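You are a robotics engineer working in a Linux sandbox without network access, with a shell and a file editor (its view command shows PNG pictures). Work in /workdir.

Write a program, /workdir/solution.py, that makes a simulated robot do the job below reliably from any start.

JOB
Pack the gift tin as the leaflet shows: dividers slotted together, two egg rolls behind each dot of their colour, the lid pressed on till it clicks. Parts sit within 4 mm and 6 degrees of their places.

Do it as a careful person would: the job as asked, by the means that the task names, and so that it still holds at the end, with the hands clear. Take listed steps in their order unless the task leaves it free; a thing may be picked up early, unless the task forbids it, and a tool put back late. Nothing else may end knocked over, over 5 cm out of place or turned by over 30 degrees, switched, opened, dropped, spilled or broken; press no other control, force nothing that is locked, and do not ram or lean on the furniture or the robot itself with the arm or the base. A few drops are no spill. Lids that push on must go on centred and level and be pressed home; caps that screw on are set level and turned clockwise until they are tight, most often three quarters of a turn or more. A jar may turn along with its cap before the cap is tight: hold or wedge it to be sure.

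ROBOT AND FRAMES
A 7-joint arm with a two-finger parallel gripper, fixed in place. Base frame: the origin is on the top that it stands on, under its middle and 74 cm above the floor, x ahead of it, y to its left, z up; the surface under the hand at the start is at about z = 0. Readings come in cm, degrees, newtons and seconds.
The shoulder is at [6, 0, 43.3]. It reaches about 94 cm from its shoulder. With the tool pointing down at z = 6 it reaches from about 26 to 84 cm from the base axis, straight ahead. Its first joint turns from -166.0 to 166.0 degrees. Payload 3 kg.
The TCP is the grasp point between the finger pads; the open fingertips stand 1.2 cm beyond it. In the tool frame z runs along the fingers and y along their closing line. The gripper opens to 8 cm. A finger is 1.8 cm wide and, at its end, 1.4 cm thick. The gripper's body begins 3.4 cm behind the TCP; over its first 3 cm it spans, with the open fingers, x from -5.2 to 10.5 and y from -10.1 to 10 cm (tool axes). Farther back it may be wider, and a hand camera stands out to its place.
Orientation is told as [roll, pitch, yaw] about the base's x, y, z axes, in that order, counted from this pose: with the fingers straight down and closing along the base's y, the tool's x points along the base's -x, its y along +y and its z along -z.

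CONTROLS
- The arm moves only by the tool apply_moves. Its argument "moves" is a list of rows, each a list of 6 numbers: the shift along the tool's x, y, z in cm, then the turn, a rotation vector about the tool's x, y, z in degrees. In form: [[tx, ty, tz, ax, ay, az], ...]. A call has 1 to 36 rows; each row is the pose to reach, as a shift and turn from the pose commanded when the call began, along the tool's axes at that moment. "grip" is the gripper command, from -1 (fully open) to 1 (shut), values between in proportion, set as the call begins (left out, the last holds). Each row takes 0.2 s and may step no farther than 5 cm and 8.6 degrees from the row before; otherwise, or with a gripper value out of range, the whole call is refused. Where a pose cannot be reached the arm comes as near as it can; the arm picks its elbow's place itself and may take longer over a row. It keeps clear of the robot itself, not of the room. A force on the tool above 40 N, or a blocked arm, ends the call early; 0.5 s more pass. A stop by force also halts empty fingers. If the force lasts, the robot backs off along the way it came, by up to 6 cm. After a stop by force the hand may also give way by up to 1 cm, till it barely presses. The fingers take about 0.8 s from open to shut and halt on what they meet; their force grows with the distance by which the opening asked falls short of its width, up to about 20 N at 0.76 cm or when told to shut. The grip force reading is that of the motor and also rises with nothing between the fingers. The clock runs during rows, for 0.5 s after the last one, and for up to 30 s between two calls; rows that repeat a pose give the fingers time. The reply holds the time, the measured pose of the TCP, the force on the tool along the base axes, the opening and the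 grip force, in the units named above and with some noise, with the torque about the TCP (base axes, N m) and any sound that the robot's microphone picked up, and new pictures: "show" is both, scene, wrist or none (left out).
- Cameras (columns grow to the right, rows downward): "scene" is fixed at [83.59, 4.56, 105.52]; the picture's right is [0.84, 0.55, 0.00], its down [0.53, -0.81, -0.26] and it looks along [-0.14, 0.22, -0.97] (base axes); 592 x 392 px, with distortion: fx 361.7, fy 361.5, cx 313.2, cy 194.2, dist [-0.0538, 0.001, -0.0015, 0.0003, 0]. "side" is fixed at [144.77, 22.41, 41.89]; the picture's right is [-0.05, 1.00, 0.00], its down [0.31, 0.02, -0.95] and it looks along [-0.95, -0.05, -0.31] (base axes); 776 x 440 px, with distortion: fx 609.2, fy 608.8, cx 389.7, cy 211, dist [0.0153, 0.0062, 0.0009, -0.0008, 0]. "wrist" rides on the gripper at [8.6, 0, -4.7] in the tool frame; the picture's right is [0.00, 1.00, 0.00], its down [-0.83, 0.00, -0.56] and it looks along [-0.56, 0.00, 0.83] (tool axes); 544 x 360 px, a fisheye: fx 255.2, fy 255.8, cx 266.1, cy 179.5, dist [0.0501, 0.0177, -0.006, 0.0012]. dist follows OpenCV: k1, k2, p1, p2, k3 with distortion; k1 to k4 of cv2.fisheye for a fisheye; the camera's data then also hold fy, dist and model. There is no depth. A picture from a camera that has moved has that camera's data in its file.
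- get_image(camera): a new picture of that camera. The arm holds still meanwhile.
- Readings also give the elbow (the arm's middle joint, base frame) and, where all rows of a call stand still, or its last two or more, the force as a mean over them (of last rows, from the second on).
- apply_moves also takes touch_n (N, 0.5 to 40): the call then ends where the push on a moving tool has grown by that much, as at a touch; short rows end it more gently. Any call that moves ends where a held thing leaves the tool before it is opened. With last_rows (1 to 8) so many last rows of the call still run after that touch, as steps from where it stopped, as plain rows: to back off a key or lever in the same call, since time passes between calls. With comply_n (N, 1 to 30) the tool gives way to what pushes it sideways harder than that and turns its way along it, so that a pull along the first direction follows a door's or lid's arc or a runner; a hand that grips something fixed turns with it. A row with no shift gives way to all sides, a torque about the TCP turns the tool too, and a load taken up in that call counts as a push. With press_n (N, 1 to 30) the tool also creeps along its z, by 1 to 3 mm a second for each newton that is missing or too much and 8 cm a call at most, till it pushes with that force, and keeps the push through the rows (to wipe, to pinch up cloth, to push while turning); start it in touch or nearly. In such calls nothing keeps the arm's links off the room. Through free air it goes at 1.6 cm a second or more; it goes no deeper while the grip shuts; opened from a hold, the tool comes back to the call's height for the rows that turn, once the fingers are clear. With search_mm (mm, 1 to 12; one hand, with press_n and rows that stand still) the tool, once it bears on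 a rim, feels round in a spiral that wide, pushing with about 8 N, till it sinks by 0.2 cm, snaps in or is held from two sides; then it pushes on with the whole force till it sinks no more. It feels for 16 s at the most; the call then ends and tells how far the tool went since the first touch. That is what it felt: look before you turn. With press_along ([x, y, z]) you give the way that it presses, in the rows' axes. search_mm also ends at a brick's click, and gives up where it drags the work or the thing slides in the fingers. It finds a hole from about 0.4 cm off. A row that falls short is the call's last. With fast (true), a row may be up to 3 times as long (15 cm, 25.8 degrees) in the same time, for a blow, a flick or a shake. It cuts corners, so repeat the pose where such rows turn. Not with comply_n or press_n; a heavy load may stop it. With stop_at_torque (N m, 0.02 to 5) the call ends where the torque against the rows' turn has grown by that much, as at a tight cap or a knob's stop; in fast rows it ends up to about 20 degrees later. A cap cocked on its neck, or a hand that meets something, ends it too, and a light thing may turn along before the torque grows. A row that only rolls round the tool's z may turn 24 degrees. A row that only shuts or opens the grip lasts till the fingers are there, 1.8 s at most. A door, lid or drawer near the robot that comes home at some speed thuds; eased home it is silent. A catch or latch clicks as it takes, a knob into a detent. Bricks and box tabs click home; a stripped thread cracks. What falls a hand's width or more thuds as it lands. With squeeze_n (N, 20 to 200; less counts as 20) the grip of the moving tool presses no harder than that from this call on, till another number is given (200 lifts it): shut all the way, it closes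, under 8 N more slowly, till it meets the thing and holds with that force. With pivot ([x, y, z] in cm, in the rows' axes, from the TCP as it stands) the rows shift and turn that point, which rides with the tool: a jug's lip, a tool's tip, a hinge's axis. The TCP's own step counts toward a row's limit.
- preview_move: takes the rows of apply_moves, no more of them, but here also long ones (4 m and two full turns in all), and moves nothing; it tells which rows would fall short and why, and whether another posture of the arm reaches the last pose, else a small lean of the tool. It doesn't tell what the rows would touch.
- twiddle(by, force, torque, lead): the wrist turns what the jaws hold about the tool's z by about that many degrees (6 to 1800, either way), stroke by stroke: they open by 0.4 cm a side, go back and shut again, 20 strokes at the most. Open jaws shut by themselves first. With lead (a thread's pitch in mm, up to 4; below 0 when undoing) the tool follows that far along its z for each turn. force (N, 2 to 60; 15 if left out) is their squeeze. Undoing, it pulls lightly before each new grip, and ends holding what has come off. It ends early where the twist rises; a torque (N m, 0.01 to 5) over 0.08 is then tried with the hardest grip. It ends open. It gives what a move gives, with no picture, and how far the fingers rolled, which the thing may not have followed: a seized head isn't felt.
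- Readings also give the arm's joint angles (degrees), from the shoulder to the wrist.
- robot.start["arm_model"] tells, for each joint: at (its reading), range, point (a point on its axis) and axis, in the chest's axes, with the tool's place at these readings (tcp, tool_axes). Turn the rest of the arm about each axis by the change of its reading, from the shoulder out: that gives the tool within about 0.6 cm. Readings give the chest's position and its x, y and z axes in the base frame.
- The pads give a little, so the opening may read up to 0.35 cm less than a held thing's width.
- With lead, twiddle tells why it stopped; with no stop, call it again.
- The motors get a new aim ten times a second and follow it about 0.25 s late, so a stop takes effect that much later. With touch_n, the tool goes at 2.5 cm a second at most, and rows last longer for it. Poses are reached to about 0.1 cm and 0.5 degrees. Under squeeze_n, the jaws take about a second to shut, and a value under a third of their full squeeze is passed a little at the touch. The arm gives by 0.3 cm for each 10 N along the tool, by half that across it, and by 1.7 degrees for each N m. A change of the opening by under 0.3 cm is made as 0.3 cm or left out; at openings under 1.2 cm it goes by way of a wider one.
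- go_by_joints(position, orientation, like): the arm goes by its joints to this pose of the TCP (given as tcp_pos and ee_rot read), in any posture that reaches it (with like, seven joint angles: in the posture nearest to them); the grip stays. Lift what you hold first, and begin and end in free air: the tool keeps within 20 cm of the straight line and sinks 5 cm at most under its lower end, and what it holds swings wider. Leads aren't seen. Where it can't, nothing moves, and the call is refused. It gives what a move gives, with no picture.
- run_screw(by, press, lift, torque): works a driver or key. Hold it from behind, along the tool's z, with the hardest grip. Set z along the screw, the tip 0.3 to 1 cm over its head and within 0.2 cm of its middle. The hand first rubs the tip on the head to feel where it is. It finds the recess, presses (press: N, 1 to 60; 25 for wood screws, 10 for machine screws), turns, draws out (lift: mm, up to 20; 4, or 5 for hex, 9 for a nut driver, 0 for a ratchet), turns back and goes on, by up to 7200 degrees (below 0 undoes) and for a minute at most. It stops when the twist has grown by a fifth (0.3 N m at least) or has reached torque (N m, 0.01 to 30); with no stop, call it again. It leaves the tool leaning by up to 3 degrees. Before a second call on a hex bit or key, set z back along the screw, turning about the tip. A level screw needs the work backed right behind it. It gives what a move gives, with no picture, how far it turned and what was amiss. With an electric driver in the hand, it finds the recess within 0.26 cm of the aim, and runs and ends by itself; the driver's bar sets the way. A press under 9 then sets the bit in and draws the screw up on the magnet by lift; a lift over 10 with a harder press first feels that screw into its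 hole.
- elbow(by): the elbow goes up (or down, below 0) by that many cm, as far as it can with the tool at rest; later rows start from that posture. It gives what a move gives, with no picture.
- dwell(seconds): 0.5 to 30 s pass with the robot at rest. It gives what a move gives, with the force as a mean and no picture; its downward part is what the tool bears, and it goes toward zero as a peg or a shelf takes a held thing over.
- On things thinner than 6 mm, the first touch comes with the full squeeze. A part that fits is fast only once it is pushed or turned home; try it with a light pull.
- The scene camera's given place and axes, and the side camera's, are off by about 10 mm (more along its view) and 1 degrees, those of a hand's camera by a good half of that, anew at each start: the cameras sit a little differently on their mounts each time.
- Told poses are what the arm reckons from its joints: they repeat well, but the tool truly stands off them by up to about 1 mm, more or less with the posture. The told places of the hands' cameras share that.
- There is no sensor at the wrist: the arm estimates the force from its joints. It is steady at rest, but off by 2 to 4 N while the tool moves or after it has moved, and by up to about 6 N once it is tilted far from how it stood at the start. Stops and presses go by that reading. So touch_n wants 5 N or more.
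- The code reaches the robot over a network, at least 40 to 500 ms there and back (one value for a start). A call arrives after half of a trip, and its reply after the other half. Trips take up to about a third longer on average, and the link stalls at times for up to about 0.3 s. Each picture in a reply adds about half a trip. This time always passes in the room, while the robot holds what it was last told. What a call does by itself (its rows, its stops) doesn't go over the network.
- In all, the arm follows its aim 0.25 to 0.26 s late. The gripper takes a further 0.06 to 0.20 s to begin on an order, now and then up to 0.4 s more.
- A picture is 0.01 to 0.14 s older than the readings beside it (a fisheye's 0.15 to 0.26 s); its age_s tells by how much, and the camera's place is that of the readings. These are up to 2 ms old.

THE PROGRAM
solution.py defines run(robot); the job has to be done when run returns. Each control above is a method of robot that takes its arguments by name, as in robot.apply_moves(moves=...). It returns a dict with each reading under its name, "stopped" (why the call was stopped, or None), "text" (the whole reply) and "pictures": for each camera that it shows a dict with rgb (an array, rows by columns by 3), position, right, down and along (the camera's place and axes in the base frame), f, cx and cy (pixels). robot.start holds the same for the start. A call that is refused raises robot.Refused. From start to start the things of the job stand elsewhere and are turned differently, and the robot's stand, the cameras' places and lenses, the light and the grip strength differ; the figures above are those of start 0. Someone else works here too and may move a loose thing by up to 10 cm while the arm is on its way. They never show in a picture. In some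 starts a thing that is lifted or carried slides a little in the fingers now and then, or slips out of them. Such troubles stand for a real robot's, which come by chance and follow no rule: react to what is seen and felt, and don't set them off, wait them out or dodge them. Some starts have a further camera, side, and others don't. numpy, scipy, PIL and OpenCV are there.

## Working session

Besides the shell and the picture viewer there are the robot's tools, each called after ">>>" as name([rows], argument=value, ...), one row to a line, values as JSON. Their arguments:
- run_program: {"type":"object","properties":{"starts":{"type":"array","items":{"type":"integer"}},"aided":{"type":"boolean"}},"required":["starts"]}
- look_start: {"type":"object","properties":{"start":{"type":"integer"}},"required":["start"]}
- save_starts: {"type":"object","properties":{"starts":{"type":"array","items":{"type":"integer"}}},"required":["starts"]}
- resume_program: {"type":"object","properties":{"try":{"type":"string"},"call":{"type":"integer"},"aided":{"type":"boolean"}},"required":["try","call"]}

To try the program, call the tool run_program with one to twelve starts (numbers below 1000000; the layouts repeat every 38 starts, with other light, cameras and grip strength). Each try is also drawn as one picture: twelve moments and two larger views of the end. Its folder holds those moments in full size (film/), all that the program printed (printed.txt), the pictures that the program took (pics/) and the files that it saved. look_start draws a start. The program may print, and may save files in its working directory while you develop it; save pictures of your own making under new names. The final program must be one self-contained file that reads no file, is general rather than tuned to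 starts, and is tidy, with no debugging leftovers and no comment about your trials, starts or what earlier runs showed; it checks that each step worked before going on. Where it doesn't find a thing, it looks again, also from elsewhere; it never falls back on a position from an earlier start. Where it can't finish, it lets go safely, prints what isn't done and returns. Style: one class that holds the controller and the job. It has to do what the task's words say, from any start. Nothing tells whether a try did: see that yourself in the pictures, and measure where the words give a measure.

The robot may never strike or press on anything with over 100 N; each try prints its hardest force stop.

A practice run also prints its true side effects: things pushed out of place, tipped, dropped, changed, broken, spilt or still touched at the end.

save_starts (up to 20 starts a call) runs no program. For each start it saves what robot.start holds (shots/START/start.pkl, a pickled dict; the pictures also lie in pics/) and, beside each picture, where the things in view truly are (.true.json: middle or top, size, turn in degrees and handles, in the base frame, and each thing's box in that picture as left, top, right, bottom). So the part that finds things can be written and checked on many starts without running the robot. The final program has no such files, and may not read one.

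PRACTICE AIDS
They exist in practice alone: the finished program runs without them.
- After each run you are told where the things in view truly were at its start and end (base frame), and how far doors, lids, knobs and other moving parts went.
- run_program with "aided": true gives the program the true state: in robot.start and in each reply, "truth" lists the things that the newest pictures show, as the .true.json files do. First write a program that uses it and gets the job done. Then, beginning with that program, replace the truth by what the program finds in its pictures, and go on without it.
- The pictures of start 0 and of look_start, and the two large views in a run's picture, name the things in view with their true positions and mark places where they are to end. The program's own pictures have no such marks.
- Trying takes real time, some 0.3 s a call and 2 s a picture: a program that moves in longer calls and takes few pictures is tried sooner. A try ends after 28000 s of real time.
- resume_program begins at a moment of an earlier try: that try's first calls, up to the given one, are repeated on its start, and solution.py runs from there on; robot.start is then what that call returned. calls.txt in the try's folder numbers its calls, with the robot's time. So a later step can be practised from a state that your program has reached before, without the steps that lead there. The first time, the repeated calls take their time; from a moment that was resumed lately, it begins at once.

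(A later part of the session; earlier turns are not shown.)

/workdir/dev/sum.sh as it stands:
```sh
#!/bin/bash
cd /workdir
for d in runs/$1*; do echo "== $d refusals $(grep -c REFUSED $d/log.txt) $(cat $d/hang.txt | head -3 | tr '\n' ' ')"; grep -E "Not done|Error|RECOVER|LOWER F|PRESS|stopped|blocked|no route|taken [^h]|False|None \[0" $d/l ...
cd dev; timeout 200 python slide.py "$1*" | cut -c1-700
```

```bash
cd /workdir; ls runs | tail -15; dev/sum.sh 035 2>&1 | head -100; wc -l dev/p*.py
```

```text
034_start71
034_start77
034_start83
035_start66
035_start71
035_start77
035_start84
035_start85
035_start87
035_start88
035_start89
035_start90
035_start92
035_start95
035_start97
== runs/035_start66 refusals 0 Timeout (0:15:00)! Thread 0x00007f80ef8a0780 (most recent call first):   File "solution.py", line 230 in project 
[#549 t889] RECOVER lid
[#553 t896] track lid  False [0.04, 0.02, 0.02] [0. 0. 0. 0. 0. 0.]
[#553 t896] shows lid False [0.0]  true-belief [12.63  4.48 -0.01] dyaw 5.9 tilt 180(0.0)
[#555 t903] track lid  False [0.15, 0.01, 0.01] [0. 0. 0. 0. 0. 0.]
[#555 t903] shows lid False [0.0]  true-belief [12.63  4.48 -0.01] dyaw 5.9 tilt 180(0.0)
[#557 t910] track tin  False [0.14] [-0. -0.  0.  0.  0. -0.]
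[#557 t910] shows tin False [0.01]  true-belief [-9.75 17.89 -6.25] dyaw -9.2 tilt 180(0.2)
[#559 t913] track tin  False [0.14] [-0. -0.  0.  0.  0. -0.]
[#559 t913] shows tin False [0.07]  true-belief [-9.75 17.89 -6.25] dyaw -9.2 tilt 180(0.2)
== runs/035_start71 refusals 0 
[#21 t60] taken rack w 1.77 0.1 tilt 0 [ 0.  -8.5 -1.2] [ 68.  10. -14. 155.   8.  16.  45.]
  #41 apply t92 [-0.8   0.01  2.47 -0.   -0.    0.  ] p[52.98 26.85  8.43] F[-0.1  1.4  0.8] w0.16/29.0 stopped in row 7: the force on the tool changed by as much as was 
[#216 t373] taken None w 3.42 0.2 tilt 0 [0.04 0.   6.96] [ 16.  32.  -2. 112.   2.  36.  10.]
[#216 t373] RECOVER roll
[#251 t423] taken block w 3.36 0.2 tilt 0 [-4.6 -2.7 -0.8] [ 15.  30.  -0. 116.   0.  34. -17.]
[#569 t868] track lid  False [0.11, 0.07, 0.09] [-0.  0.  0.  0.  0. -0.]
[#571 t876] taken lid w 7.97 0.1 tilt 25 [0. 0. 0.] [ 59.   5.  -3. 144.  14.  54.  16.]
== runs/035_start77 refusals 0 
[#22 t58] taken rack w 1.83 0.1 tilt 10 [ 0.  -8.5 -1.2] [ 45.   9.   2. 152.  12.  28.  26.]
[#273 t429] taken block w 3.38 0.1 tilt 22 [-9.2  2.7 -0.8] [   6.   62.    8.   64.  -17.   33. -163.]
Not done, as there is no way to reach a lid. Still to be packed: lid.
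== runs/035_start84 refusals 2 
  #543 apply t800 [ 0.   -0.07  0.27  0.   -0.    0.  ] p[48.09 21.9   9.23] F[-0.3  1.6  0.6] w5.88/17.8 stopped in row 2: the force on the tool changed by as much as wa
== runs/035_start85 refusals 0 
[#423 t642] taken None w 3.4 0.1 tilt 22 [0.04 0.   6.97] [  20.   62.  -12.   64.   -2.   35. -146.]
[#423 t642] RECOVER roll
[#579 t866] RECOVER lid
== runs/035_start87 refusals 0 
== runs/035_start88 refusals 2 Timeout (0:15:00)! Thread 0x00007fc4ab0ac780 (most recent call first):   File "solution.py", line 293 in search 
[#549 t761] RECOVER lid
[#553 t766] track lid  False [0.42, 0.03, 0.04] [ 0.  0.  0.  0.  0. -0.]
[#553 t766] shows lid False [0.02]  true-belief [3.79 5.49 0.01] dyaw 3.0 tilt 180(0.0)
[#555 t772] track lid  False [0.21, 0.04, 0.03] [ 0.  0.  0.  0.  0. -0.]
[#555 t772] shows lid False [0.0]  true-belief [3.79 5.49 0.01] dyaw 3.0 tilt 180(0.0)
[#558 t780] shows tin False [0.14]  true-belief [-7.61 14.61 -6.05] dyaw 3.1 tilt 180(0.5)
[#560 t784] shows tin False [0.09]  true-belief [-7.61 14.64 -6.03] dyaw 3.2 tilt 180(0.5)
[#562 t787] track lid anew False [0.11, 0.03] [ 0.  0.  0.  0.  0. -0.]
[#564 t794] track lid anew False [0.22, 0.04] [ 0.  0.  0.  0.  0. -0.]
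== runs/035_start89 refusals 0 
[#548 t738] RECOVER lid
[#552 t744] track lid  False [0.07, 0.02, 0.01] [0. 0. 0. 0. 0. 0.]
[#552 t744] shows lid False [0.0]  true-belief [14.54  1.98 -0.01] dyaw -15.0 tilt 180(0.0)
[#554 t751] track lid  False [0.11, 0.02, 0.01] [0. 0. 0. 0. 0. 0.]
[#554 t751] shows lid False [0.0]  true-belief [14.54  1.98 -0.01] dyaw -15.0 tilt 180(0.0)
[#556 t757] shows tin False [0.25]  true-belief [-13.48  18.54  -6.07] dyaw -1.5 tilt 180(0.4)
[#558 t760] track tin  False [0.18] [ 0.  0. -0.  0. -0.  0.]
[#558 t760] shows tin False [0.1]  true-belief [-13.48  18.54  -6.07] dyaw -1.5 tilt 180(0.4)
[#560 t763] track lid anew False [0.1, 0.06] [0. 0. 0. 0. 0. 0.]
  #35 apply t85 [-0.02  0.05  2.56 -0.   -0.   -0.  ] p[52.99 26.85 11.62] F[-0.3  0.7  3.9] w0.00/30.4 stopped in row 4: the held thing left the tool; the commanded pose
  #37 apply t88 [ 0.02 -0.03  2.7  -0.   -0.   -0.  ] p[53.03 26.89 10.45] F[0.9 0.2 3.8] w0.00/30.2 stopped in row 2: the force on the tool changed by as much as was ask
[#37 t88] LOWER FAILED
[#38 t91] RECOVER long
[#41 t95] shows rack False [0.36]  true-belief [24.03 -8.33  0.32] dyaw -5.4 tilt 0(0.0)
[#43 t99] shows rack False [0.35]  true-belief [24.04 -8.21  0.34] dyaw -5.3 tilt 0(0.0)
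[#526 t893] RECOVER lid
[#530 t901] track lid  False [0.12, 0.04, 0.03] [0. 0. 0. 0. 0. 0.]
[#530 t901] shows lid False [0.0]  true-belief [ 5.84  2.61 -0.02] dyaw 1.7 tilt 180(0.0)
== runs/035_start92 refusals 5 
[#19 t59] taken rack w 1.77 0.1 tilt 0 [ 0.  -8.5 -1.2] [ 63.  39.  12. 102. -12.  40. -20.]
[#233 t406] taken block w 3.42 0.1 tilt 38 [-9.2  2.7 -0.8] [  12.   11.    6.  146. -124.   21.  -32.]
[#521 t840] taken lid w 8.01 0.0 tilt -0 [0. 0. 0.] [58. 49.  4. 88. -4. 43. -4.]
== runs/035_start95 refusals 1 
[#22 t58] taken rack w 1.78 0.0 tilt 18 [ 0.  -8.5 -1.2] [ 62.  23.   8. 127. -10.  48.  -8.]
[#266 t403] taken block w 3.43 0.0 tilt 22 [-9.2  2.7 -0.8] [ 13.   7. -11. 151.   8.  44.   4.]
[#551 t776] taken lid w 7.99 0.1 tilt 0 [0. 0. 0.] [ 50.  30.  13. 127. -16.  24. -58.]
  #563 apply t795 [ 0.08 -0.07 -8.03 -0.   -0.    0.  ] p[34.01 51.87 14.45] F[-0.3 -0.7  0.2] w1.49/0.1 stopped in row 7: the held thing left the tool; the commanded pos
[#566 t798] taken None w 7.97 0.1 tilt 0 [-0.03 -0.    2.91] [ 54.  34.   7. 117.  -9.  29. -48.]
[#566 t798] RECOVER lid
[#568 t801] track lid  False [0.06, 0.02, 0.01] [-0.  0.  0.  0.  0.  0.]
[#568 t801] shows lid False [0.0]  true-belief [ 1.44 -7.67 -0.02] dyaw -29.8 tilt 180(0.0)
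[#570 t808] track lid  False [0.06, 0.0, 0.0] [-0.  0.  0.  0.  0.  0.]
== runs/035_start97 refusals 12 
[#34 t72] taken rack w 1.85 0.1 tilt 0 [ 0.  -8.5 -1.2] [ -22.   14.   55.  158.  142.  -18. -134.]
  #64 apply t116 [-0.85  0.03  2.52  0.   -0.   -0.  ] p[47.98 21.81  9.61] F[ 0.9 -0.5  1.8] w0.16/23.9 stopped in row 4: the force on the tool changed by as much as was
[#309 t494] taken block w 3.41 0.1 tilt 0 [-9.2  2.7 -0.8] [ 11.  58.  -1.  65.   1.  57. -38.]
[#595 t898] taken lid w 8.01 0.1 tilt 12 [0. 0. 0.] [ 70.   9. -16. 163.  31.  20.   9.]
[#611 t925] RECOVER lid
[#615 t931] track lid  False [0.29, 0.05, 0.02] [0. 0. 0. 0. 0. 0.]
[#615 t931] shows lid False [0.22]  true-belief [ 2.88 -4.62 -0.  ] dyaw -0.2 tilt 0(0.0)
[#617 t938] track lid  False [0.28, 0.03, 0.03] [0. 0. 0. 0. 0. 0.]
[#617 t938] shows lid False [0.22]  true-belief [ 2.88 -4.62 -0.  ] dyaw -0.2 tilt 0(0.0)
/workdir/runs/035_start66 no trace
035_start71 557 #31 long divi apply z11 d[-0.2  0.   0.7] w0.16/29.2 
035_start77 490 #181 short div apply z19 d[-0.2 -0.1  0.2] w0.15/20.0  | #300 cocoa egg apply z13 d[-0.   0.2  0.3] w1.92/1.1  | #445 strawberr go_by z25 d[-0.1 -0.   0.3] w1.92/0.5 
035_start84 509 #219 plain egg apply z18 d[-0.   0.   0.3] w1.92/0.2  | #224 plain egg go_by z20 d[-0.  -0.1  0.3] w1.92/0.0 
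035_start85 569 #441 strawberr apply z19 d[-0.   0.1  0.2] w1.92/0.4  | #446 strawberr go_by z19 d[-0.1  0.1  0.3] w1.92/0.6 
035_start87 471 #436 black ses go_by z20 d[-0.1  0.   0.2] w1.89/0.9 
/workdir/runs/035_start88 no trace
035_start89 543 #195 plain egg go_by z20 d[-0.1 -0.1  0.3] w1.90/0.5 
/workdir/runs/035_start90 no trace
035_start92 501 
035_start95 553 
035_start97 600 #53 long divi apply z11 d[-0.3 -0.   1. ] w0.16/23.9  | #288 plain egg go_by z20 d[0.  0.1 0.2] w1.90/0.6  | #489 strawberr apply z17 d[-0.1  0.2  0.3] w1.90/1.1 
  391 dev/p1_vision.py
  121 dev/p2_arm.py
  790 dev/p3_job.py
 1302 total
```

```bash
cd /workdir; cat dev/p3_job.py
```

```text
# ---------------------------------------------------------------- the job

# Jaw openings: on the way to a part, and to let go of it.
JAWS = {"long": (1.8, 1.3), "short": (1.8, 1.3), "roll": (3.4, 3.0), "lid": (8, 8)}
# How far a thing may be expected to stand off: shifts along its axes, then turns about them.
ON_TABLE, IN_STAND = (0.8, 0.8, 0.08, 0.15, 0.15, 3), (0.2, 0.2, 0.08, 0.15, 0.15, 0.6)
# Steps along and across a part by which it is tried aside when it does not go into its seat.
NUDGES = {"long": (0.15, 0.2), "short": (0.45, 0.1), "roll": (0.2, 0.2), "lid": (0.15, 0.15)}
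CARRY_HEIGHT = 12.5
NAMES = {"long": "long divider", "short": "short divider", "roll": "roll", "lid": "lid"}


class GiftTinJob:
    """Finds the things, moves the arm and packs the tin. A step that cannot go on raises RuntimeError."""

    def __init__(self, robot):
        self.robot, self.state = robot, robot.start
        self.lens = np.eye(4)    # the hand camera's true place, from its told one
        self.tie = np.eye(4)     # the tool's pose as the hand camera reckons it, from its told one
        self.opening = self.state["grip_width"]
        self.places = {}         # tin, rack, block, lid, leaflet
        self.known = set()       # the things that have been seen from near by
        self.ruled_out = []      # spots that only looked like a thing from afar
        self.dots = []           # their flavours, from left to right
        self.clicked = False
        self.parts = [dict(kind="short" if k else "long", flavour=None, on="rack", at=slot)
                      for k, slot in enumerate(RACK_SLOTS)]
        self.parts += [dict(kind="roll", flavour=None, on="block", at=hole) for hole in HOLES]
        self.parts += [dict(kind="lid", flavour=None, on="lid", at=np.eye(4))]

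    # ------------------------------------------------------------ what is where

    def where(self, part):
        return (self.hand() if part["on"] == "hand" else self.places[part["on"]]) @ part["at"]

    def parts_on(self, name, but=None):
        return [part for part in self.parts if part["on"] == name and part is not but]

    def model(self, name, but=None):
        """A thing's solids in its own frame, with the parts that it holds."""
        solids = {"tin": tin_model, "rack": rack_model, "block": block_model, "leaflet": leaflet_model,
                  "lid": list, "hand": lambda: finger_model(self.state["grip_width"])}[name]()
        if name == "tin":
            solids += dots_model(self.dots)
        for part in self.parts_on(name, but):
            solids += placed(part["at"], part_model(part["kind"], part["flavour"]))
        return solids

    def obstacles(self, but=None):
        shapes = {"tin": [(10.3, 4.2, (0, 4)), (6.8, 2.75, (0, RIM)), (200, (36, 60), (0, 150))],
                  "rack": [(8, (-3.5, 10.4), (0, 3.4))], "block": [(12, 5.3, (0, 4))], "lid": [],
                  "leaflet": [(21, (14, 17), (0, 25))]}
        found = [obstacle(T, *shape) for name, T in self.places.items() if name != but for shape in shapes[name]]
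        if "leaflet" in self.places:
            found.append(obstacle(self.places["leaflet"] @ LEAFLET_FACE, 21, (0, 30.4), (-3, 0)))
        else:
            found.append(obstacle(pose(), 200, 200, (0, 24)))
        for part in self.parts:
            if part["on"] in self.places and part["on"] != but:
                (x, y), r = HALF[part["kind"]], 0.5 * (part["kind"] == "roll")
                found.append(obstacle(self.where(part), x - r, y - r, (r, HEIGHT[part["kind"]] - r), r))
        return found

    # ------------------------------------------------------------ moving

    def command(self, control, **arguments):
        """Gives an order and keeps the reply."""
        self.state = control(**arguments)
        self.clicked |= "snap" in str(self.state.get("heard"))
        return self.state

    def joints(self):
        return np.array(self.state["joint angles"], float)

    def told_hand(self):
        T = pose(self.state["tcp_pos"])
        T[:3, :3] = Rotation.from_euler("xyz", self.state["ee_rot"], degrees=True).as_matrix()
        return T @ pose(turn=(0, 180, 0))

    def hand(self):
        return self.tie @ self.told_hand()

    def rows(self, goal, step=3.0, lead=(0, 0, 0)):
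        """Rows that bring the tool's point lead to where it lies at goal; tiny turns are left out."""
        hand = self.hand()
        turn = six(inv(hand) @ goal)[3:]
        turn *= norm(turn) > 0.45
        shift = (carry(goal, lead) - carry(hand @ pose(turn=turn), lead)) @ hand[:3, :3]
        n = int(np.clip(np.ceil(max(norm(shift) / step, norm(turn) / 7)), 1, 35))
        return [(np.r_[shift, turn] * min(k + 1, n) / n).tolist() for k in range(n + 1)]

    def let_slip(self):
        """Whether the last call was cut short for a held thing's leaving; a light grip often only seems to."""
        return "left the tool" in (self.state["stopped"] or "")

    def move(self, goal, step=3.0, lead=(0, 0, 0), **options):
        """Goes straight to goal; tells whether nothing stopped the arm."""
        for _ in range(5):
            self.command(self.robot.apply_moves, moves=self.rows(goal, step, lead), **options)
            if not self.let_slip():
                break
        return not self.state["stopped"]

    def settle(self, goal, lead=(0, 0, 0), within=0.05):
        """Goes to goal and corrects until the point lead is there."""
        for k in range(4):
            if not self.move(goal, 0.6 if k else 2.0, lead):
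                return False
            if norm((carry(goal, lead) - carry(self.hand(), lead))[:2]) < within:
                break
        return norm(carry(goal, lead) - carry(self.hand(), lead)) < 0.3

    def in_reach(self, *goals):
        """Whether the arm, from its present posture, can follow straight lines through these poses."""
        rows = [self.rows(goal)[-1] for goal in goals]
        return "would fall short" not in self.robot.preview_move(moves=rows)

    def rest(self, **options):
        return self.command(self.robot.apply_moves, moves=[[0] * 6], **options)

    def jaws(self, opening):
        if opening != self.opening:
            self.rest(grip=1 - opening / 4)
            self.opening = opening

    def squeeze(self):
        """The grip force; a small one is read several times over."""
        force = self.state["gripper_force"]
        return force if force > 1.0 else np.mean([force] + [self.rest()["gripper_force"] for _ in range(3)])

    def grip(self, kind):
        """Shuts on a part. The jaws would crush a roll if asked for a millimetre under its width, so they
        stop short of it and are then asked for a small change, which they make as their least step."""
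        if kind != "roll":
            self.rest(grip=1, squeeze_n=200 if kind in ("long", "short") else 20)
            self.opening = self.rest()["grip_width"]
            return
        short_of = 2.155
        for _ in range(4):
            self.jaws(short_of)
            width = self.state["grip_width"]
            for change in (0.19, 0.22, 0.25, 0.28):
                if self.state["grip_width"] > width - 0.1:
                    self.jaws(width - change)
            if self.squeeze() > 0.55:
                return
            short_of = width - 0.1
            self.jaws(2.7)

    def holding(self, kind):
        least, most = {"lid": (5.3, 6.6), "roll": (1.5, 2.05)}.get(kind, (0.06, 0.45))
        return least < self.state["grip_width"] < most and self.squeeze() > 0.3

    def stances(self, low, high):
        """Costs and joint angles of unlike postures at pose high from which the arm gets down to low."""
        a, b = postures(low), postures(high)
        if len(a) == 0 or len(b) == 0:
            return []
        change = np.abs(b[:, None] - a).max(2)
        cost = (strain(a) + (change / 50) ** 2).min(1) + strain(b) + np.abs(b - self.joints()).max(1) / 150
        obstacles = self.obstacles()
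        cost[np.minimum(arm_gaps(b, obstacles), arm_gaps(a, obstacles)[change.argmin(1)]) < 1.0] = np.inf
        found = []
        while len(found) < 3 and np.isfinite(cost.min()):
            k = cost.argmin()
            found.append((cost[k] + len(found), b[k]))
            cost[np.abs(b - b[k]).max(1) < 30] = np.inf
        return found

    def route(self, goal):
        """Postures that lead to the posture goal, with ample room if that can be had; None if none do."""
        obstacles = self.obstacles()
        balls = [HAND_BALLS, finger_balls(self.opening)]
        for part in self.parts_on("hand"):
            balls.append(np.c_[carry(part["at"], part_balls(part["kind"])[:, :3]), part_balls(part["kind"])[:, 3]])

        def gap(q):
            return np.minimum(hand_gaps(links(q)[2], np.vstack(balls), obstacles), arm_gaps(q, obstacles))

        def detours(q):
            T = links(q)[2][0]
            outward = unit((T[:3, 3] - SHOULDER) * (1, 1, 0))
            found = [(0, [])]
            for up, out in ((5, 0), (5, 8), (12, 0), (12, -10), (12, 14), (22, 8), (26, -5)):
                near = postures(pose(outward * out + (0, 0, up)) @ T)
                if len(near):
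                    found.append((np.hypot(up, out) + 4, [near[norm(near - q, axis=1).argmin()]]))
            return found

        start = self.joints()
        ends = gap([start, goal])
        pairs = sorted(itertools.product(detours(start), detours(goal)), key=lambda p: p[0][0] + p[1][0])
        aside = np.linspace(start, goal, 600) + np.random.default_rng(0).normal(0, 12, (600, 7))
        upright = links(aside)[2][:, 2, 2] < links([start, goal])[2][:, 2, 2].max() + 0.12
        aside = aside[upright & (strain(aside) < strain([start, goal]).max() + 1) & (gap(aside) > 6)]
        best = (0.0, None)
        for via in [first + last for (_, first), (_, last) in pairs] + [[q] for q in aside[:120]]:
            stops = [start, *via, goal]
            path = np.vstack([between(a, b) for a, b in zip(stops, stops[1:])])
            points = links(path)[2][:, :3, 3]
            gone = np.r_[0, np.cumsum(norm(np.diff(points, axis=0), axis=1))]
            from_ends = np.array([gone, gone[-1] - gone])
            least, ample = [np.minimum(most, (ends[:, None] + slope * from_ends).min(0) - 0.6)
                            for most, slope in ((2.0, 0.06), (5.5, 0.2))]
            room = gap(path)
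            if (room > ample).all():
                return stops[1:]
            if (room > least).all() and 10 + (room - ample).min() > best[0]:
                best = (10 + (room - ample).min(), stops[1:])
        return best[1]

    def swing(self, goal):
        """Goes by the joints toward the posture goal, as far as the robot accepts in one piece.
        Gives the posture that it aimed at, or None if it did not get there."""
        for share in 0.5 ** np.arange(7):
            path = between(self.joints(), self.joints() + share * (goal - self.joints()))
            tools = links(path)[2]
            points = tools[:, :3, 3]
            bulge = norm(points - np.linspace(points[0], points[-1], len(points)), axis=1).max()
            if bulge > 14 or points[:, 2].min() < min(points[0, 2], points[-1, 2]) - 3.5:
                continue
            turn = Rotation.from_matrix((tools[-1] @ pose(turn=(0, 180, 0)))[:3, :3]).as_euler("xyz", degrees=True)
            try:
                self.command(self.robot.go_by_joints, position=points[-1].tolist(), orientation=turn.tolist(),
                             like=path[-1].tolist())
            except self.robot.Refused:
                if np.abs(path[-1] - path[0]).max() > 20:
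                    continue
                if share < 1 or not self.in_reach(tools[-1]):
                    return None
                self.move(tools[-1])
            if self.let_slip():
                return self.joints()
            arrived = not self.state["stopped"] and norm(self.state["tcp_pos"] - points[-1]) < 1.0
            return path[-1] if arrived else None
        return None

    def travel(self, goal):
        """Goes to the posture goal; plans anew whenever the arm takes another posture than the planned one."""
        stops = self.route(goal)
        for _ in range(30):
            aim = self.swing(stops[0]) if stops else None
            if aim is None:
                return False
            if np.allclose(aim, goal):
                return True
            if np.abs(self.joints() - aim).max() > 6:
                stops = self.route(goal)
            elif np.allclose(aim, stops[0]):
                stops.pop(0)
        return False

    # ------------------------------------------------------------ looking

    def view(self, picture):
        told = frame(picture["right"], picture["down"], picture["along"], picture["position"])
        return dict(picture, rgb=np.asarray(picture["rgb"], np.float32), told=told, camera=told, hidden=[])

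    def look(self):
        """A picture from the hand camera, taken at rest."""
        view = self.view(self.rest(show="wrist")["pictures"]["wrist"])
        self.tie = view["told"] @ inv(MOUNT) @ inv(self.told_hand())
        return dict(view, camera=view["told"] @ self.lens, hidden=placed(self.hand(), self.model("hand")))

    def look_at(self, point, yaws, distance, tilts=(0, 12, 25), aside=0.0):
        """A picture of a point from the handiest of these directions; None if there is none."""
        back = -carry(MOUNT, (aside, 0, distance))
        tools = [downward(point, yaw, tilt) @ pose(back) for yaw in yaws for tilt in tilts]
        room = hand_gaps(tools, np.vstack([HAND_BALLS, finger_balls(self.opening)]), self.obstacles())
        ways = [way for T, gap in zip(tools, room) if gap > 3 for way in self.stances(T, T)]
        for cost, q in sorted(ways, key=lambda way: way[0])[:4]:
            if self.travel(q):
                return self.look()
        return None

    def spot(self, view):
        """Notes the rough places of the things that are still missing and that this picture shows."""
        eye = view["camera"][:3, 3]
        span = max(0.13 * eye[2], 8)
        ticks = np.arange(-40, 111, 2 * span), np.arange(-110, 111, 2 * span)
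        spots = [p for p in itertools.product(*ticks) if norm(p) < 100 + span and norm(p - eye[:2]) < 1.3 * eye[2]]
        for name, least, z, turn in (("block", 0.68, 4, 180), ("rack", 0.76, 3, 360), ("tin", 0.55, 4, 180),
                                     ("leaflet", 0.56, 8, 360), ("lid", 0.55, 4, 180)):
            if name in self.places or {"leaflet": "tin", "lid": "leaflet"}.get(name, name) not in [*self.places, name]:
                continue
            if name == "leaflet":
                sides = [self.places["tin"] @ flat(0, 0, a) @ flat(x, 21, 0) for a in (0, 180) for x in (-11, 11)]
                tiles = [(T[:2, 3], heading(T) + np.arange(-24, 25, 8)) for T in sides]
                found = scan(view, self.model(name), tiles, 12, 1.0, z)
            else:
                found = scan(view, self.model(name), [(p, np.arange(0, turn, 15)) for p in spots], span, 0.5, z)
< truncated lines 292-509 >
...min() + (strain(b) + np.abs(b - self.joints()).max(1) / 150).min(),
                                  k, column[-1]))
        offered, spare = [], []
        for _, k, high in sorted(found, key=lambda way: way[0]):
            for n, (_, q) in enumerate(self.stances(lows[k], high)):
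                if n or any(np.abs(q - other)[:6].max() < 5 and abs(q - other)[6] < 50 for other in offered):
                    spare.append((k, q))
                else:
                    offered.append(q)
                    yield k, q
        yield from spare

    def ways_in(self, kind, grasp, seat):
        """Ways to bring a part, held by this grasp, to its seat: its pose there and the posture over it."""
        seats, lows, way_down = self.releases(kind, grasp, seat)
        for k, q in self.ways(lows, [way_down] * len(lows), [0] * len(lows), None):
            yield seats[k], q

    def onward_cost(self, kind, grasp, seat):
        """How awkward it is at best to bring a part, held by this grasp, to its seat."""
        _, lows, way_down = self.releases(kind, grasp, seat)
        return min(sum(least_strain(tuple(T.round(3).ravel())) for T in (low, raised(low, way_down))) for low in lows)

    def take(self, part, seat):
        """Takes a part from its place and lifts it; it stays noted there if it has moved or is missed."""
        kind, name = part["kind"], part["on"]
        costs, grasps = zip(*[(cost + self.onward_cost(kind, G, seat), G) for cost, G in self.grasps(kind)])
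        source, lift = self.where(part), CARRY_HEIGHT - 1.0 - part["at"][2, 3]
        self.jaws(JAWS[kind][0])
        ways = self.ways([source @ G for G in grasps], [lift] * len(grasps), costs, self.opening)
        for k, q in itertools.islice(((k, q) for k, q in ways if next(self.ways_in(kind, grasps[k], seat), None)), 16):
            grasp = grasps[k]
            if self.travel(q) and self.in_reach(source @ grasp, raised(source @ grasp, lift)):
                break
        else:
            raise RuntimeError(f"there is no way to reach a {NAMES[kind]}")
        if not self.still_there(name, self.look()):
            return
        goal = self.where(part) @ grasp
        if not (self.settle(raised(goal, HEIGHT[kind] - grasp[2, 3] + 2.2), within=0.1)
                and self.move(goal, 0.5, touch_n=8) and self.settle(goal)):
            self.move(raised(self.hand(), lift))
            return
        at = inv(self.hand()) @ self.where(part)
        if kind == "roll":
            at = at @ flat(0, 0, heading(inv(self.where(part)) @ self.hand() @ pose(turn=(0, 180, 0))))
        if abs(grasp[2, 1]) < 0.05:    # the jaws centre and align a part, unless they take it aslant
            across, in_plane = np.array((0, np.sign(at[1, 1]), 0)), (1, 0, 1)
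            at = frame(np.cross(across, at[:3, 2]), across, at[:3, 2] * in_plane, at[:3, 3] * in_plane)
        self.grip(kind)
        part.update(home=(name, part["at"]), taken=(q, goal), on="hand", at=at)
        top = raised(self.hand(), lift)
        if not (self.holding(kind) and self.move(raised(self.hand(), 3.5), 0.5) and self.move(top, 1.5)
                and self.holding(kind)):
            self.jaws(JAWS[kind][0])
            part["on"] = None
            self.move(top)

    def in_hand(self, part, view):
        """Measures how a divider or the lid sits in the fingers."""
        pads = pose(inv(part["at"])[:3, 3])
        solids, guess = placed(inv(pads), part_model(part["kind"])), self.where(part) @ pads
        others = placed(self.hand(), self.model("hand", part)) + placed(self.places["tin"], self.model("tin"))
        if part["kind"] == "lid":
            slides = itertools.product(np.arange(-3, 4) * 0.45, (0,), np.arange(-4, 1) * 0.45)
            T, share = best_fit(view, solids, guess, slides, (0.5, 0.2, 0.6, 1.0, 6, 1.0), (12, 6, 3, 1.5), others)
        else:
            T, share = fit(view, solids, guess, (0.02, 0.2, 0.02, 1.0, 0.2, 1.0), (3, 1.5), others)
        if share > 0.35:
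            part["at"] = inv(self.hand()) @ T @ inv(pads)

    def lower(self, part, S):
        """Lowers the held part into the seat S; tells whether it went in."""
        kind = part["kind"]
        grasp, foot = inv(part["at"]), part["at"][:3, 3]
        goal = self.places["tin"] @ S @ grasp
        mouth = {"long": RIM, "lid": RIM}.get(kind, 9.2) - S[2, 3]
        last = self.release_lift(kind, grasp)
        if not self.settle(raised(goal, 11.0 - S[2, 3]), foot):
            return False
        for height in (mouth + 0.4, mouth - 1.0, (mouth - 1.0 + last) / 2, last):
            if not self.move(raised(goal, height), 0.4, foot, touch_n=7):
                depth = mouth - (self.where(part) - self.places["tin"] @ S)[2, 3]
                return self.holding(kind) and depth > {"lid": 0.5, "long": 3.0}.get(kind, 2.5)
        return self.holding(kind)

    def put(self, part, seat):
        """Carries the held part to the tin, lowers it into its seat and lets go."""
        kind = part["kind"]
        for S, q in itertools.islice(self.ways_in(kind, inv(part["at"]), seat), 8):
            low = raised(self.places["tin"] @ S @ inv(part["at"]), self.release_lift(kind, inv(part["at"])))
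            if self.travel(q) and self.in_reach(low) or not self.holding(kind):
                break
        else:
            raise RuntimeError(f"there is no way to bring a {NAMES[kind]} to the tin")
        above = self.hand()
        for steps in ((0, 0), (0, 0), (1, 0), (-1, 0), (0, 1), (0, -1), (2, 0), (-2, 0), (0, 2), (0, -2)):
            if not self.holding(kind):
                break
            view = self.look()
            if not self.still_there("tin", view):
                return
            if kind != "roll":
                self.in_hand(part, view)
            if self.lower(part, S @ flat(*np.multiply(steps, NUDGES[kind]), 0)):
                self.jaws(JAWS[kind][1])
                part.update(on="tin", at=S)
                self.move(raised(self.hand(), (above - self.hand())[2, 3]), 2.0)
                return
            self.move(raised(self.hand(), (above - self.hand())[2, 3]), 1.0)
        if self.holding(kind):
            raise RuntimeError(f"a {NAMES[kind]} does not go into its place")
        part["on"] = None

    def shows(self, view, part):
        """Whether a picture shows a part at its noted place. A divider has a light top edge, unlike its empty
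        slot; a roll is a ring of its colour round a dark hole."""
        T, name = self.where(part), part["on"]
        if part["kind"] != "roll":
            others = view["hidden"] + placed(self.places[name], self.model(name, part))
            T, share = fit(view, part_model(part["kind"]), T, (0.05, 0.05, 0.3, 1, 1, 1), (4, 2), others)
            crest = sample(view, carry(T, [[(x, 0, HEIGHT[part["kind"]]) for x in np.linspace(-2, 2, 15)]]))
            return share > 0.28 and (part["kind"] == "lid" or np.median(crest) > 90)
        middles = np.array([(x, y, HEIGHT["roll"]) for x, y in itertools.product(np.linspace(-0.5, 0.5, 11), repeat=2)])
        ring, hole = [tones(sample(view, carry(T, middles[:, None] + r * CIRCLE))) for r in (0.7, 0.22)]
        contrast = np.percentile(ring[..., 0], 20, axis=1) - np.percentile(hole[..., 0], 70, axis=1)
        misfit = norm(np.median(ring, 1) - tones(part["colour"]), axis=1)
        return bool(((contrast > 0.3) & (misfit < 0.35)).any())

    def find(self, part):
        """Whether a part is at its noted place, as seen from up to two sides."""
        for sides in ((45, 225), (135, 315)):
            point = carry(self.where(part), (0, 0, HEIGHT[part["kind"]] - 1))
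            yaws = heading(self.where(part)) + np.add.outer(sides, (-20, 0, 20)).ravel()
            view = self.look_at(point, yaws, 20) or self.look()
            self.track(part["on"], view)
            if self.shows(view, part):
                return True
        return False

    def press(self, part, force):
        """Presses on the top of a part in the tin with the shut fingertips; tells whether it is right down."""
        self.jaws(0)
        point = carry(self.where(part), (0, 0, HEIGHT[part["kind"]] + 1.2))
        yaws = heading(self.places["tin"]) + np.arange(0, 360, 45)
        lows = [downward(point, yaw, tilt) for tilt in (0, 8) for yaw in yaws]
        for k, q in itertools.islice(self.ways(lows, [6] * 16, [0] * 8 + [3] * 8, None), 8):
            if self.travel(q) and self.in_reach(lows[k]):
                if not self.still_there("tin", self.look()):
                    return False
                self.settle(raised(lows[k], 4), within=0.1)
                self.move(raised(lows[k], -1.2), 0.25, touch_n=force)
                height = (self.hand() - lows[k])[2, 3]
                self.move(raised(lows[k], 6), 2.0)
                return abs(height) < 0.3
        raise RuntimeError("there is no way to press on the tin")

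    def seated(self, part):
        """Whether a part that was let go sits in its seat: a roll is looked at, the others are pressed home."""
        if part["kind"] == "lid":
            return any(self.press(part, force) and self.clicked for force in (32, 38))
        if part["kind"] != "roll":
            return any(self.press(part, force) for force in (8, 14))
        if not (self.shows(self.look(), part) or self.find(part)):
            part["on"] = None
        return part["on"] is not None

    def recover(self, part, seat):
        """Finds a part that has left the fingers: where it was taken from, in its seat or, the lid, anywhere."""
        self.jaws(JAWS[part["kind"]][0])
        for part["on"], part["at"] in (part["home"], ("tin", seat)):
            if self.find(part):
                return
        if part["kind"] != "lid":
            part["on"] = None
            raise RuntimeError(f"a {NAMES[part['kind']]} was lost")
        part["on"], part["at"] = part["home"]
        self.known.discard("lid")
        self.read_lid()

    def pack(self, part, seat):
        """Brings a part into its seat, going on from wherever a mishap leaves it."""
        for _ in range(16):
            if part["on"] is None:
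                self.recover(part, seat)
            elif part["on"] == "hand":
                self.put(part, seat)
            elif part["on"] != "tin":
                self.take(part, seat)
            elif self.seated(part):
                part["done"] = True
                return
        raise RuntimeError(f"a {NAMES[part['kind']]} could not be seated")

    def rack_shift(self, part):
        """The slide of the rack, by under 4.3 cm and clear of all else, that eases the reach to a part most."""
        rack, others = self.places["rack"], STAND[1:] + self.obstacles(but="rack")
        outline = np.array([(x, y, 2) for x in np.linspace(-8, 8, 17) for y in np.linspace(-3.5, 10.4, 15)])

        def slide(by):
            return RACK_SLOTS[0] @ flat(*by) @ inv(RACK_SLOTS[0])

        def remoteness(by):
            line = carry(rack @ slide(by) @ part["at"], [(-15, 0, 0), (0, 0, 0), (15, 0, 0)])
            far = norm((line - SHOULDER)[:, :2], axis=1)
            return far[1] + far.max()

        def room(by):
            return gaps(np.c_[carry(rack @ slide(by), outline), np.zeros(len(outline))], others)

        least = min(room((0, 0, 0)) - 0.1, 1.5)
        grid = itertools.product(np.arange(-6, 6.1, 0.5), np.arange(-4, 4.1, 0.5), range(-22, 23, 11))
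        slides = [np.array(by) for by in grid
                  if norm(carry(slide(by) - np.eye(4), [(0, 0, 0), (0, 3.5, 0)]), axis=1).max() < 4.3]
        return next(slide(by) for by in sorted(slides, key=remoteness, reverse=True)
                    if all(room(by * share) > least for share in np.linspace(1, 0.15, 7)))

    def draw_out_rack(self, part):
        """Slides the rack a little by its empty holder, so that a divider close by the robot comes into reach."""
        self.inspect("lid")
        rack, shift, others = self.places["rack"], self.rack_shift(part), self.obstacles(but="rack")
        costs, grasps = zip(*[(tilt / 15, RACK_SLOTS[0] @ downward((x, 0, 1.7), yaw, tilt))
                              for x in (-4, -2, 0, 2, 4) for yaw in (0, 180) for tilt in (0, 10, 20, 30)])
        self.jaws(3.6)
        for k, q in itertools.islice(self.ways([rack @ G for G in grasps], [9] * len(grasps), costs, None), 12):
            end = rack @ shift @ grasps[k]
            if (hand_gaps([end], HAND_BALLS, others)[0] > 1 and self.travel(q)
                    and self.in_reach(rack @ grasps[k], end, raised(end, 9))):
                break
        else:
            return
        if self.still_there("rack", self.look()):
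            rack, grasp = self.places["rack"], grasps[k]
            if self.settle(raised(rack @ grasp, 3), within=0.1) and self.move(rack @ grasp, 0.5, touch_n=8):
                self.grip("rack")
                self.move(raised(rack @ shift @ grasp, 0.05), 0.4, touch_n=12)
                self.places["rack"] = self.hand() @ inv(grasp)
                self.jaws(3.6)
            self.move(raised(self.hand(), 9))
            self.inspect("rack")

    def work(self):
        views = self.calibrate()
        self.read_dots(views)
        self.track_leaflet(views)
        self.inspect("rack")
        long, *shorts = self.parts_on("rack")
        self.pack(long, flat(0, 0, 0, FLOOR))
        shorts.sort(key=lambda part: -norm((self.where(part)[:3, 3] - SHOULDER)[:2]))
        for k, part in enumerate(shorts):
            if k == 2 and norm((self.where(shorts[3])[:3, 3] - SHOULDER)[:2]) < 25:
                self.draw_out_rack(shorts[3])
            self.pack(part, flat((k - 1.5) * PITCH, 0, 90, FLOOR))
        self.read_rolls()
        for k, flavour in enumerate(self.dots):
            for y, part in zip((1.3, -1.3), [p for p in self.parts_on("block") if p["flavour"] == flavour]):
                self.pack(part, flat((k - 2) * PITCH, y, 0, FLOOR))
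        self.read_lid()
        self.pack(self.parts[-1], flat(0, 0, 0, 6.2))

    def let_go(self):
        """Sets a part that is still held back where it was taken, or else down where the hand is."""
        for part in self.parts_on("hand"):
            posture, low = part["taken"]
            if not (self.travel(posture) and self.settle(raised(low, (self.hand() - low)[2, 3]))):
                low = raised(self.hand(), -self.where(part)[2, 3])
            self.move(low, 0.5, touch_n=6)
            self.jaws(JAWS[part["kind"]][0])

    def run(self):
        try:
            self.work()
        except (RuntimeError, self.robot.Refused) as trouble:
            self.let_go()
            left = [f"{part['flavour'] or ''} {NAMES[part['kind']]}".strip()
                    for part in self.parts if "done" not in part]
            print(f"Not done, as {trouble}. Still to be packed: {', '.join(left)}.")
        self.move(raised(self.hand(), 8))


def run(robot):
    GiftTinJob(robot).run()
```

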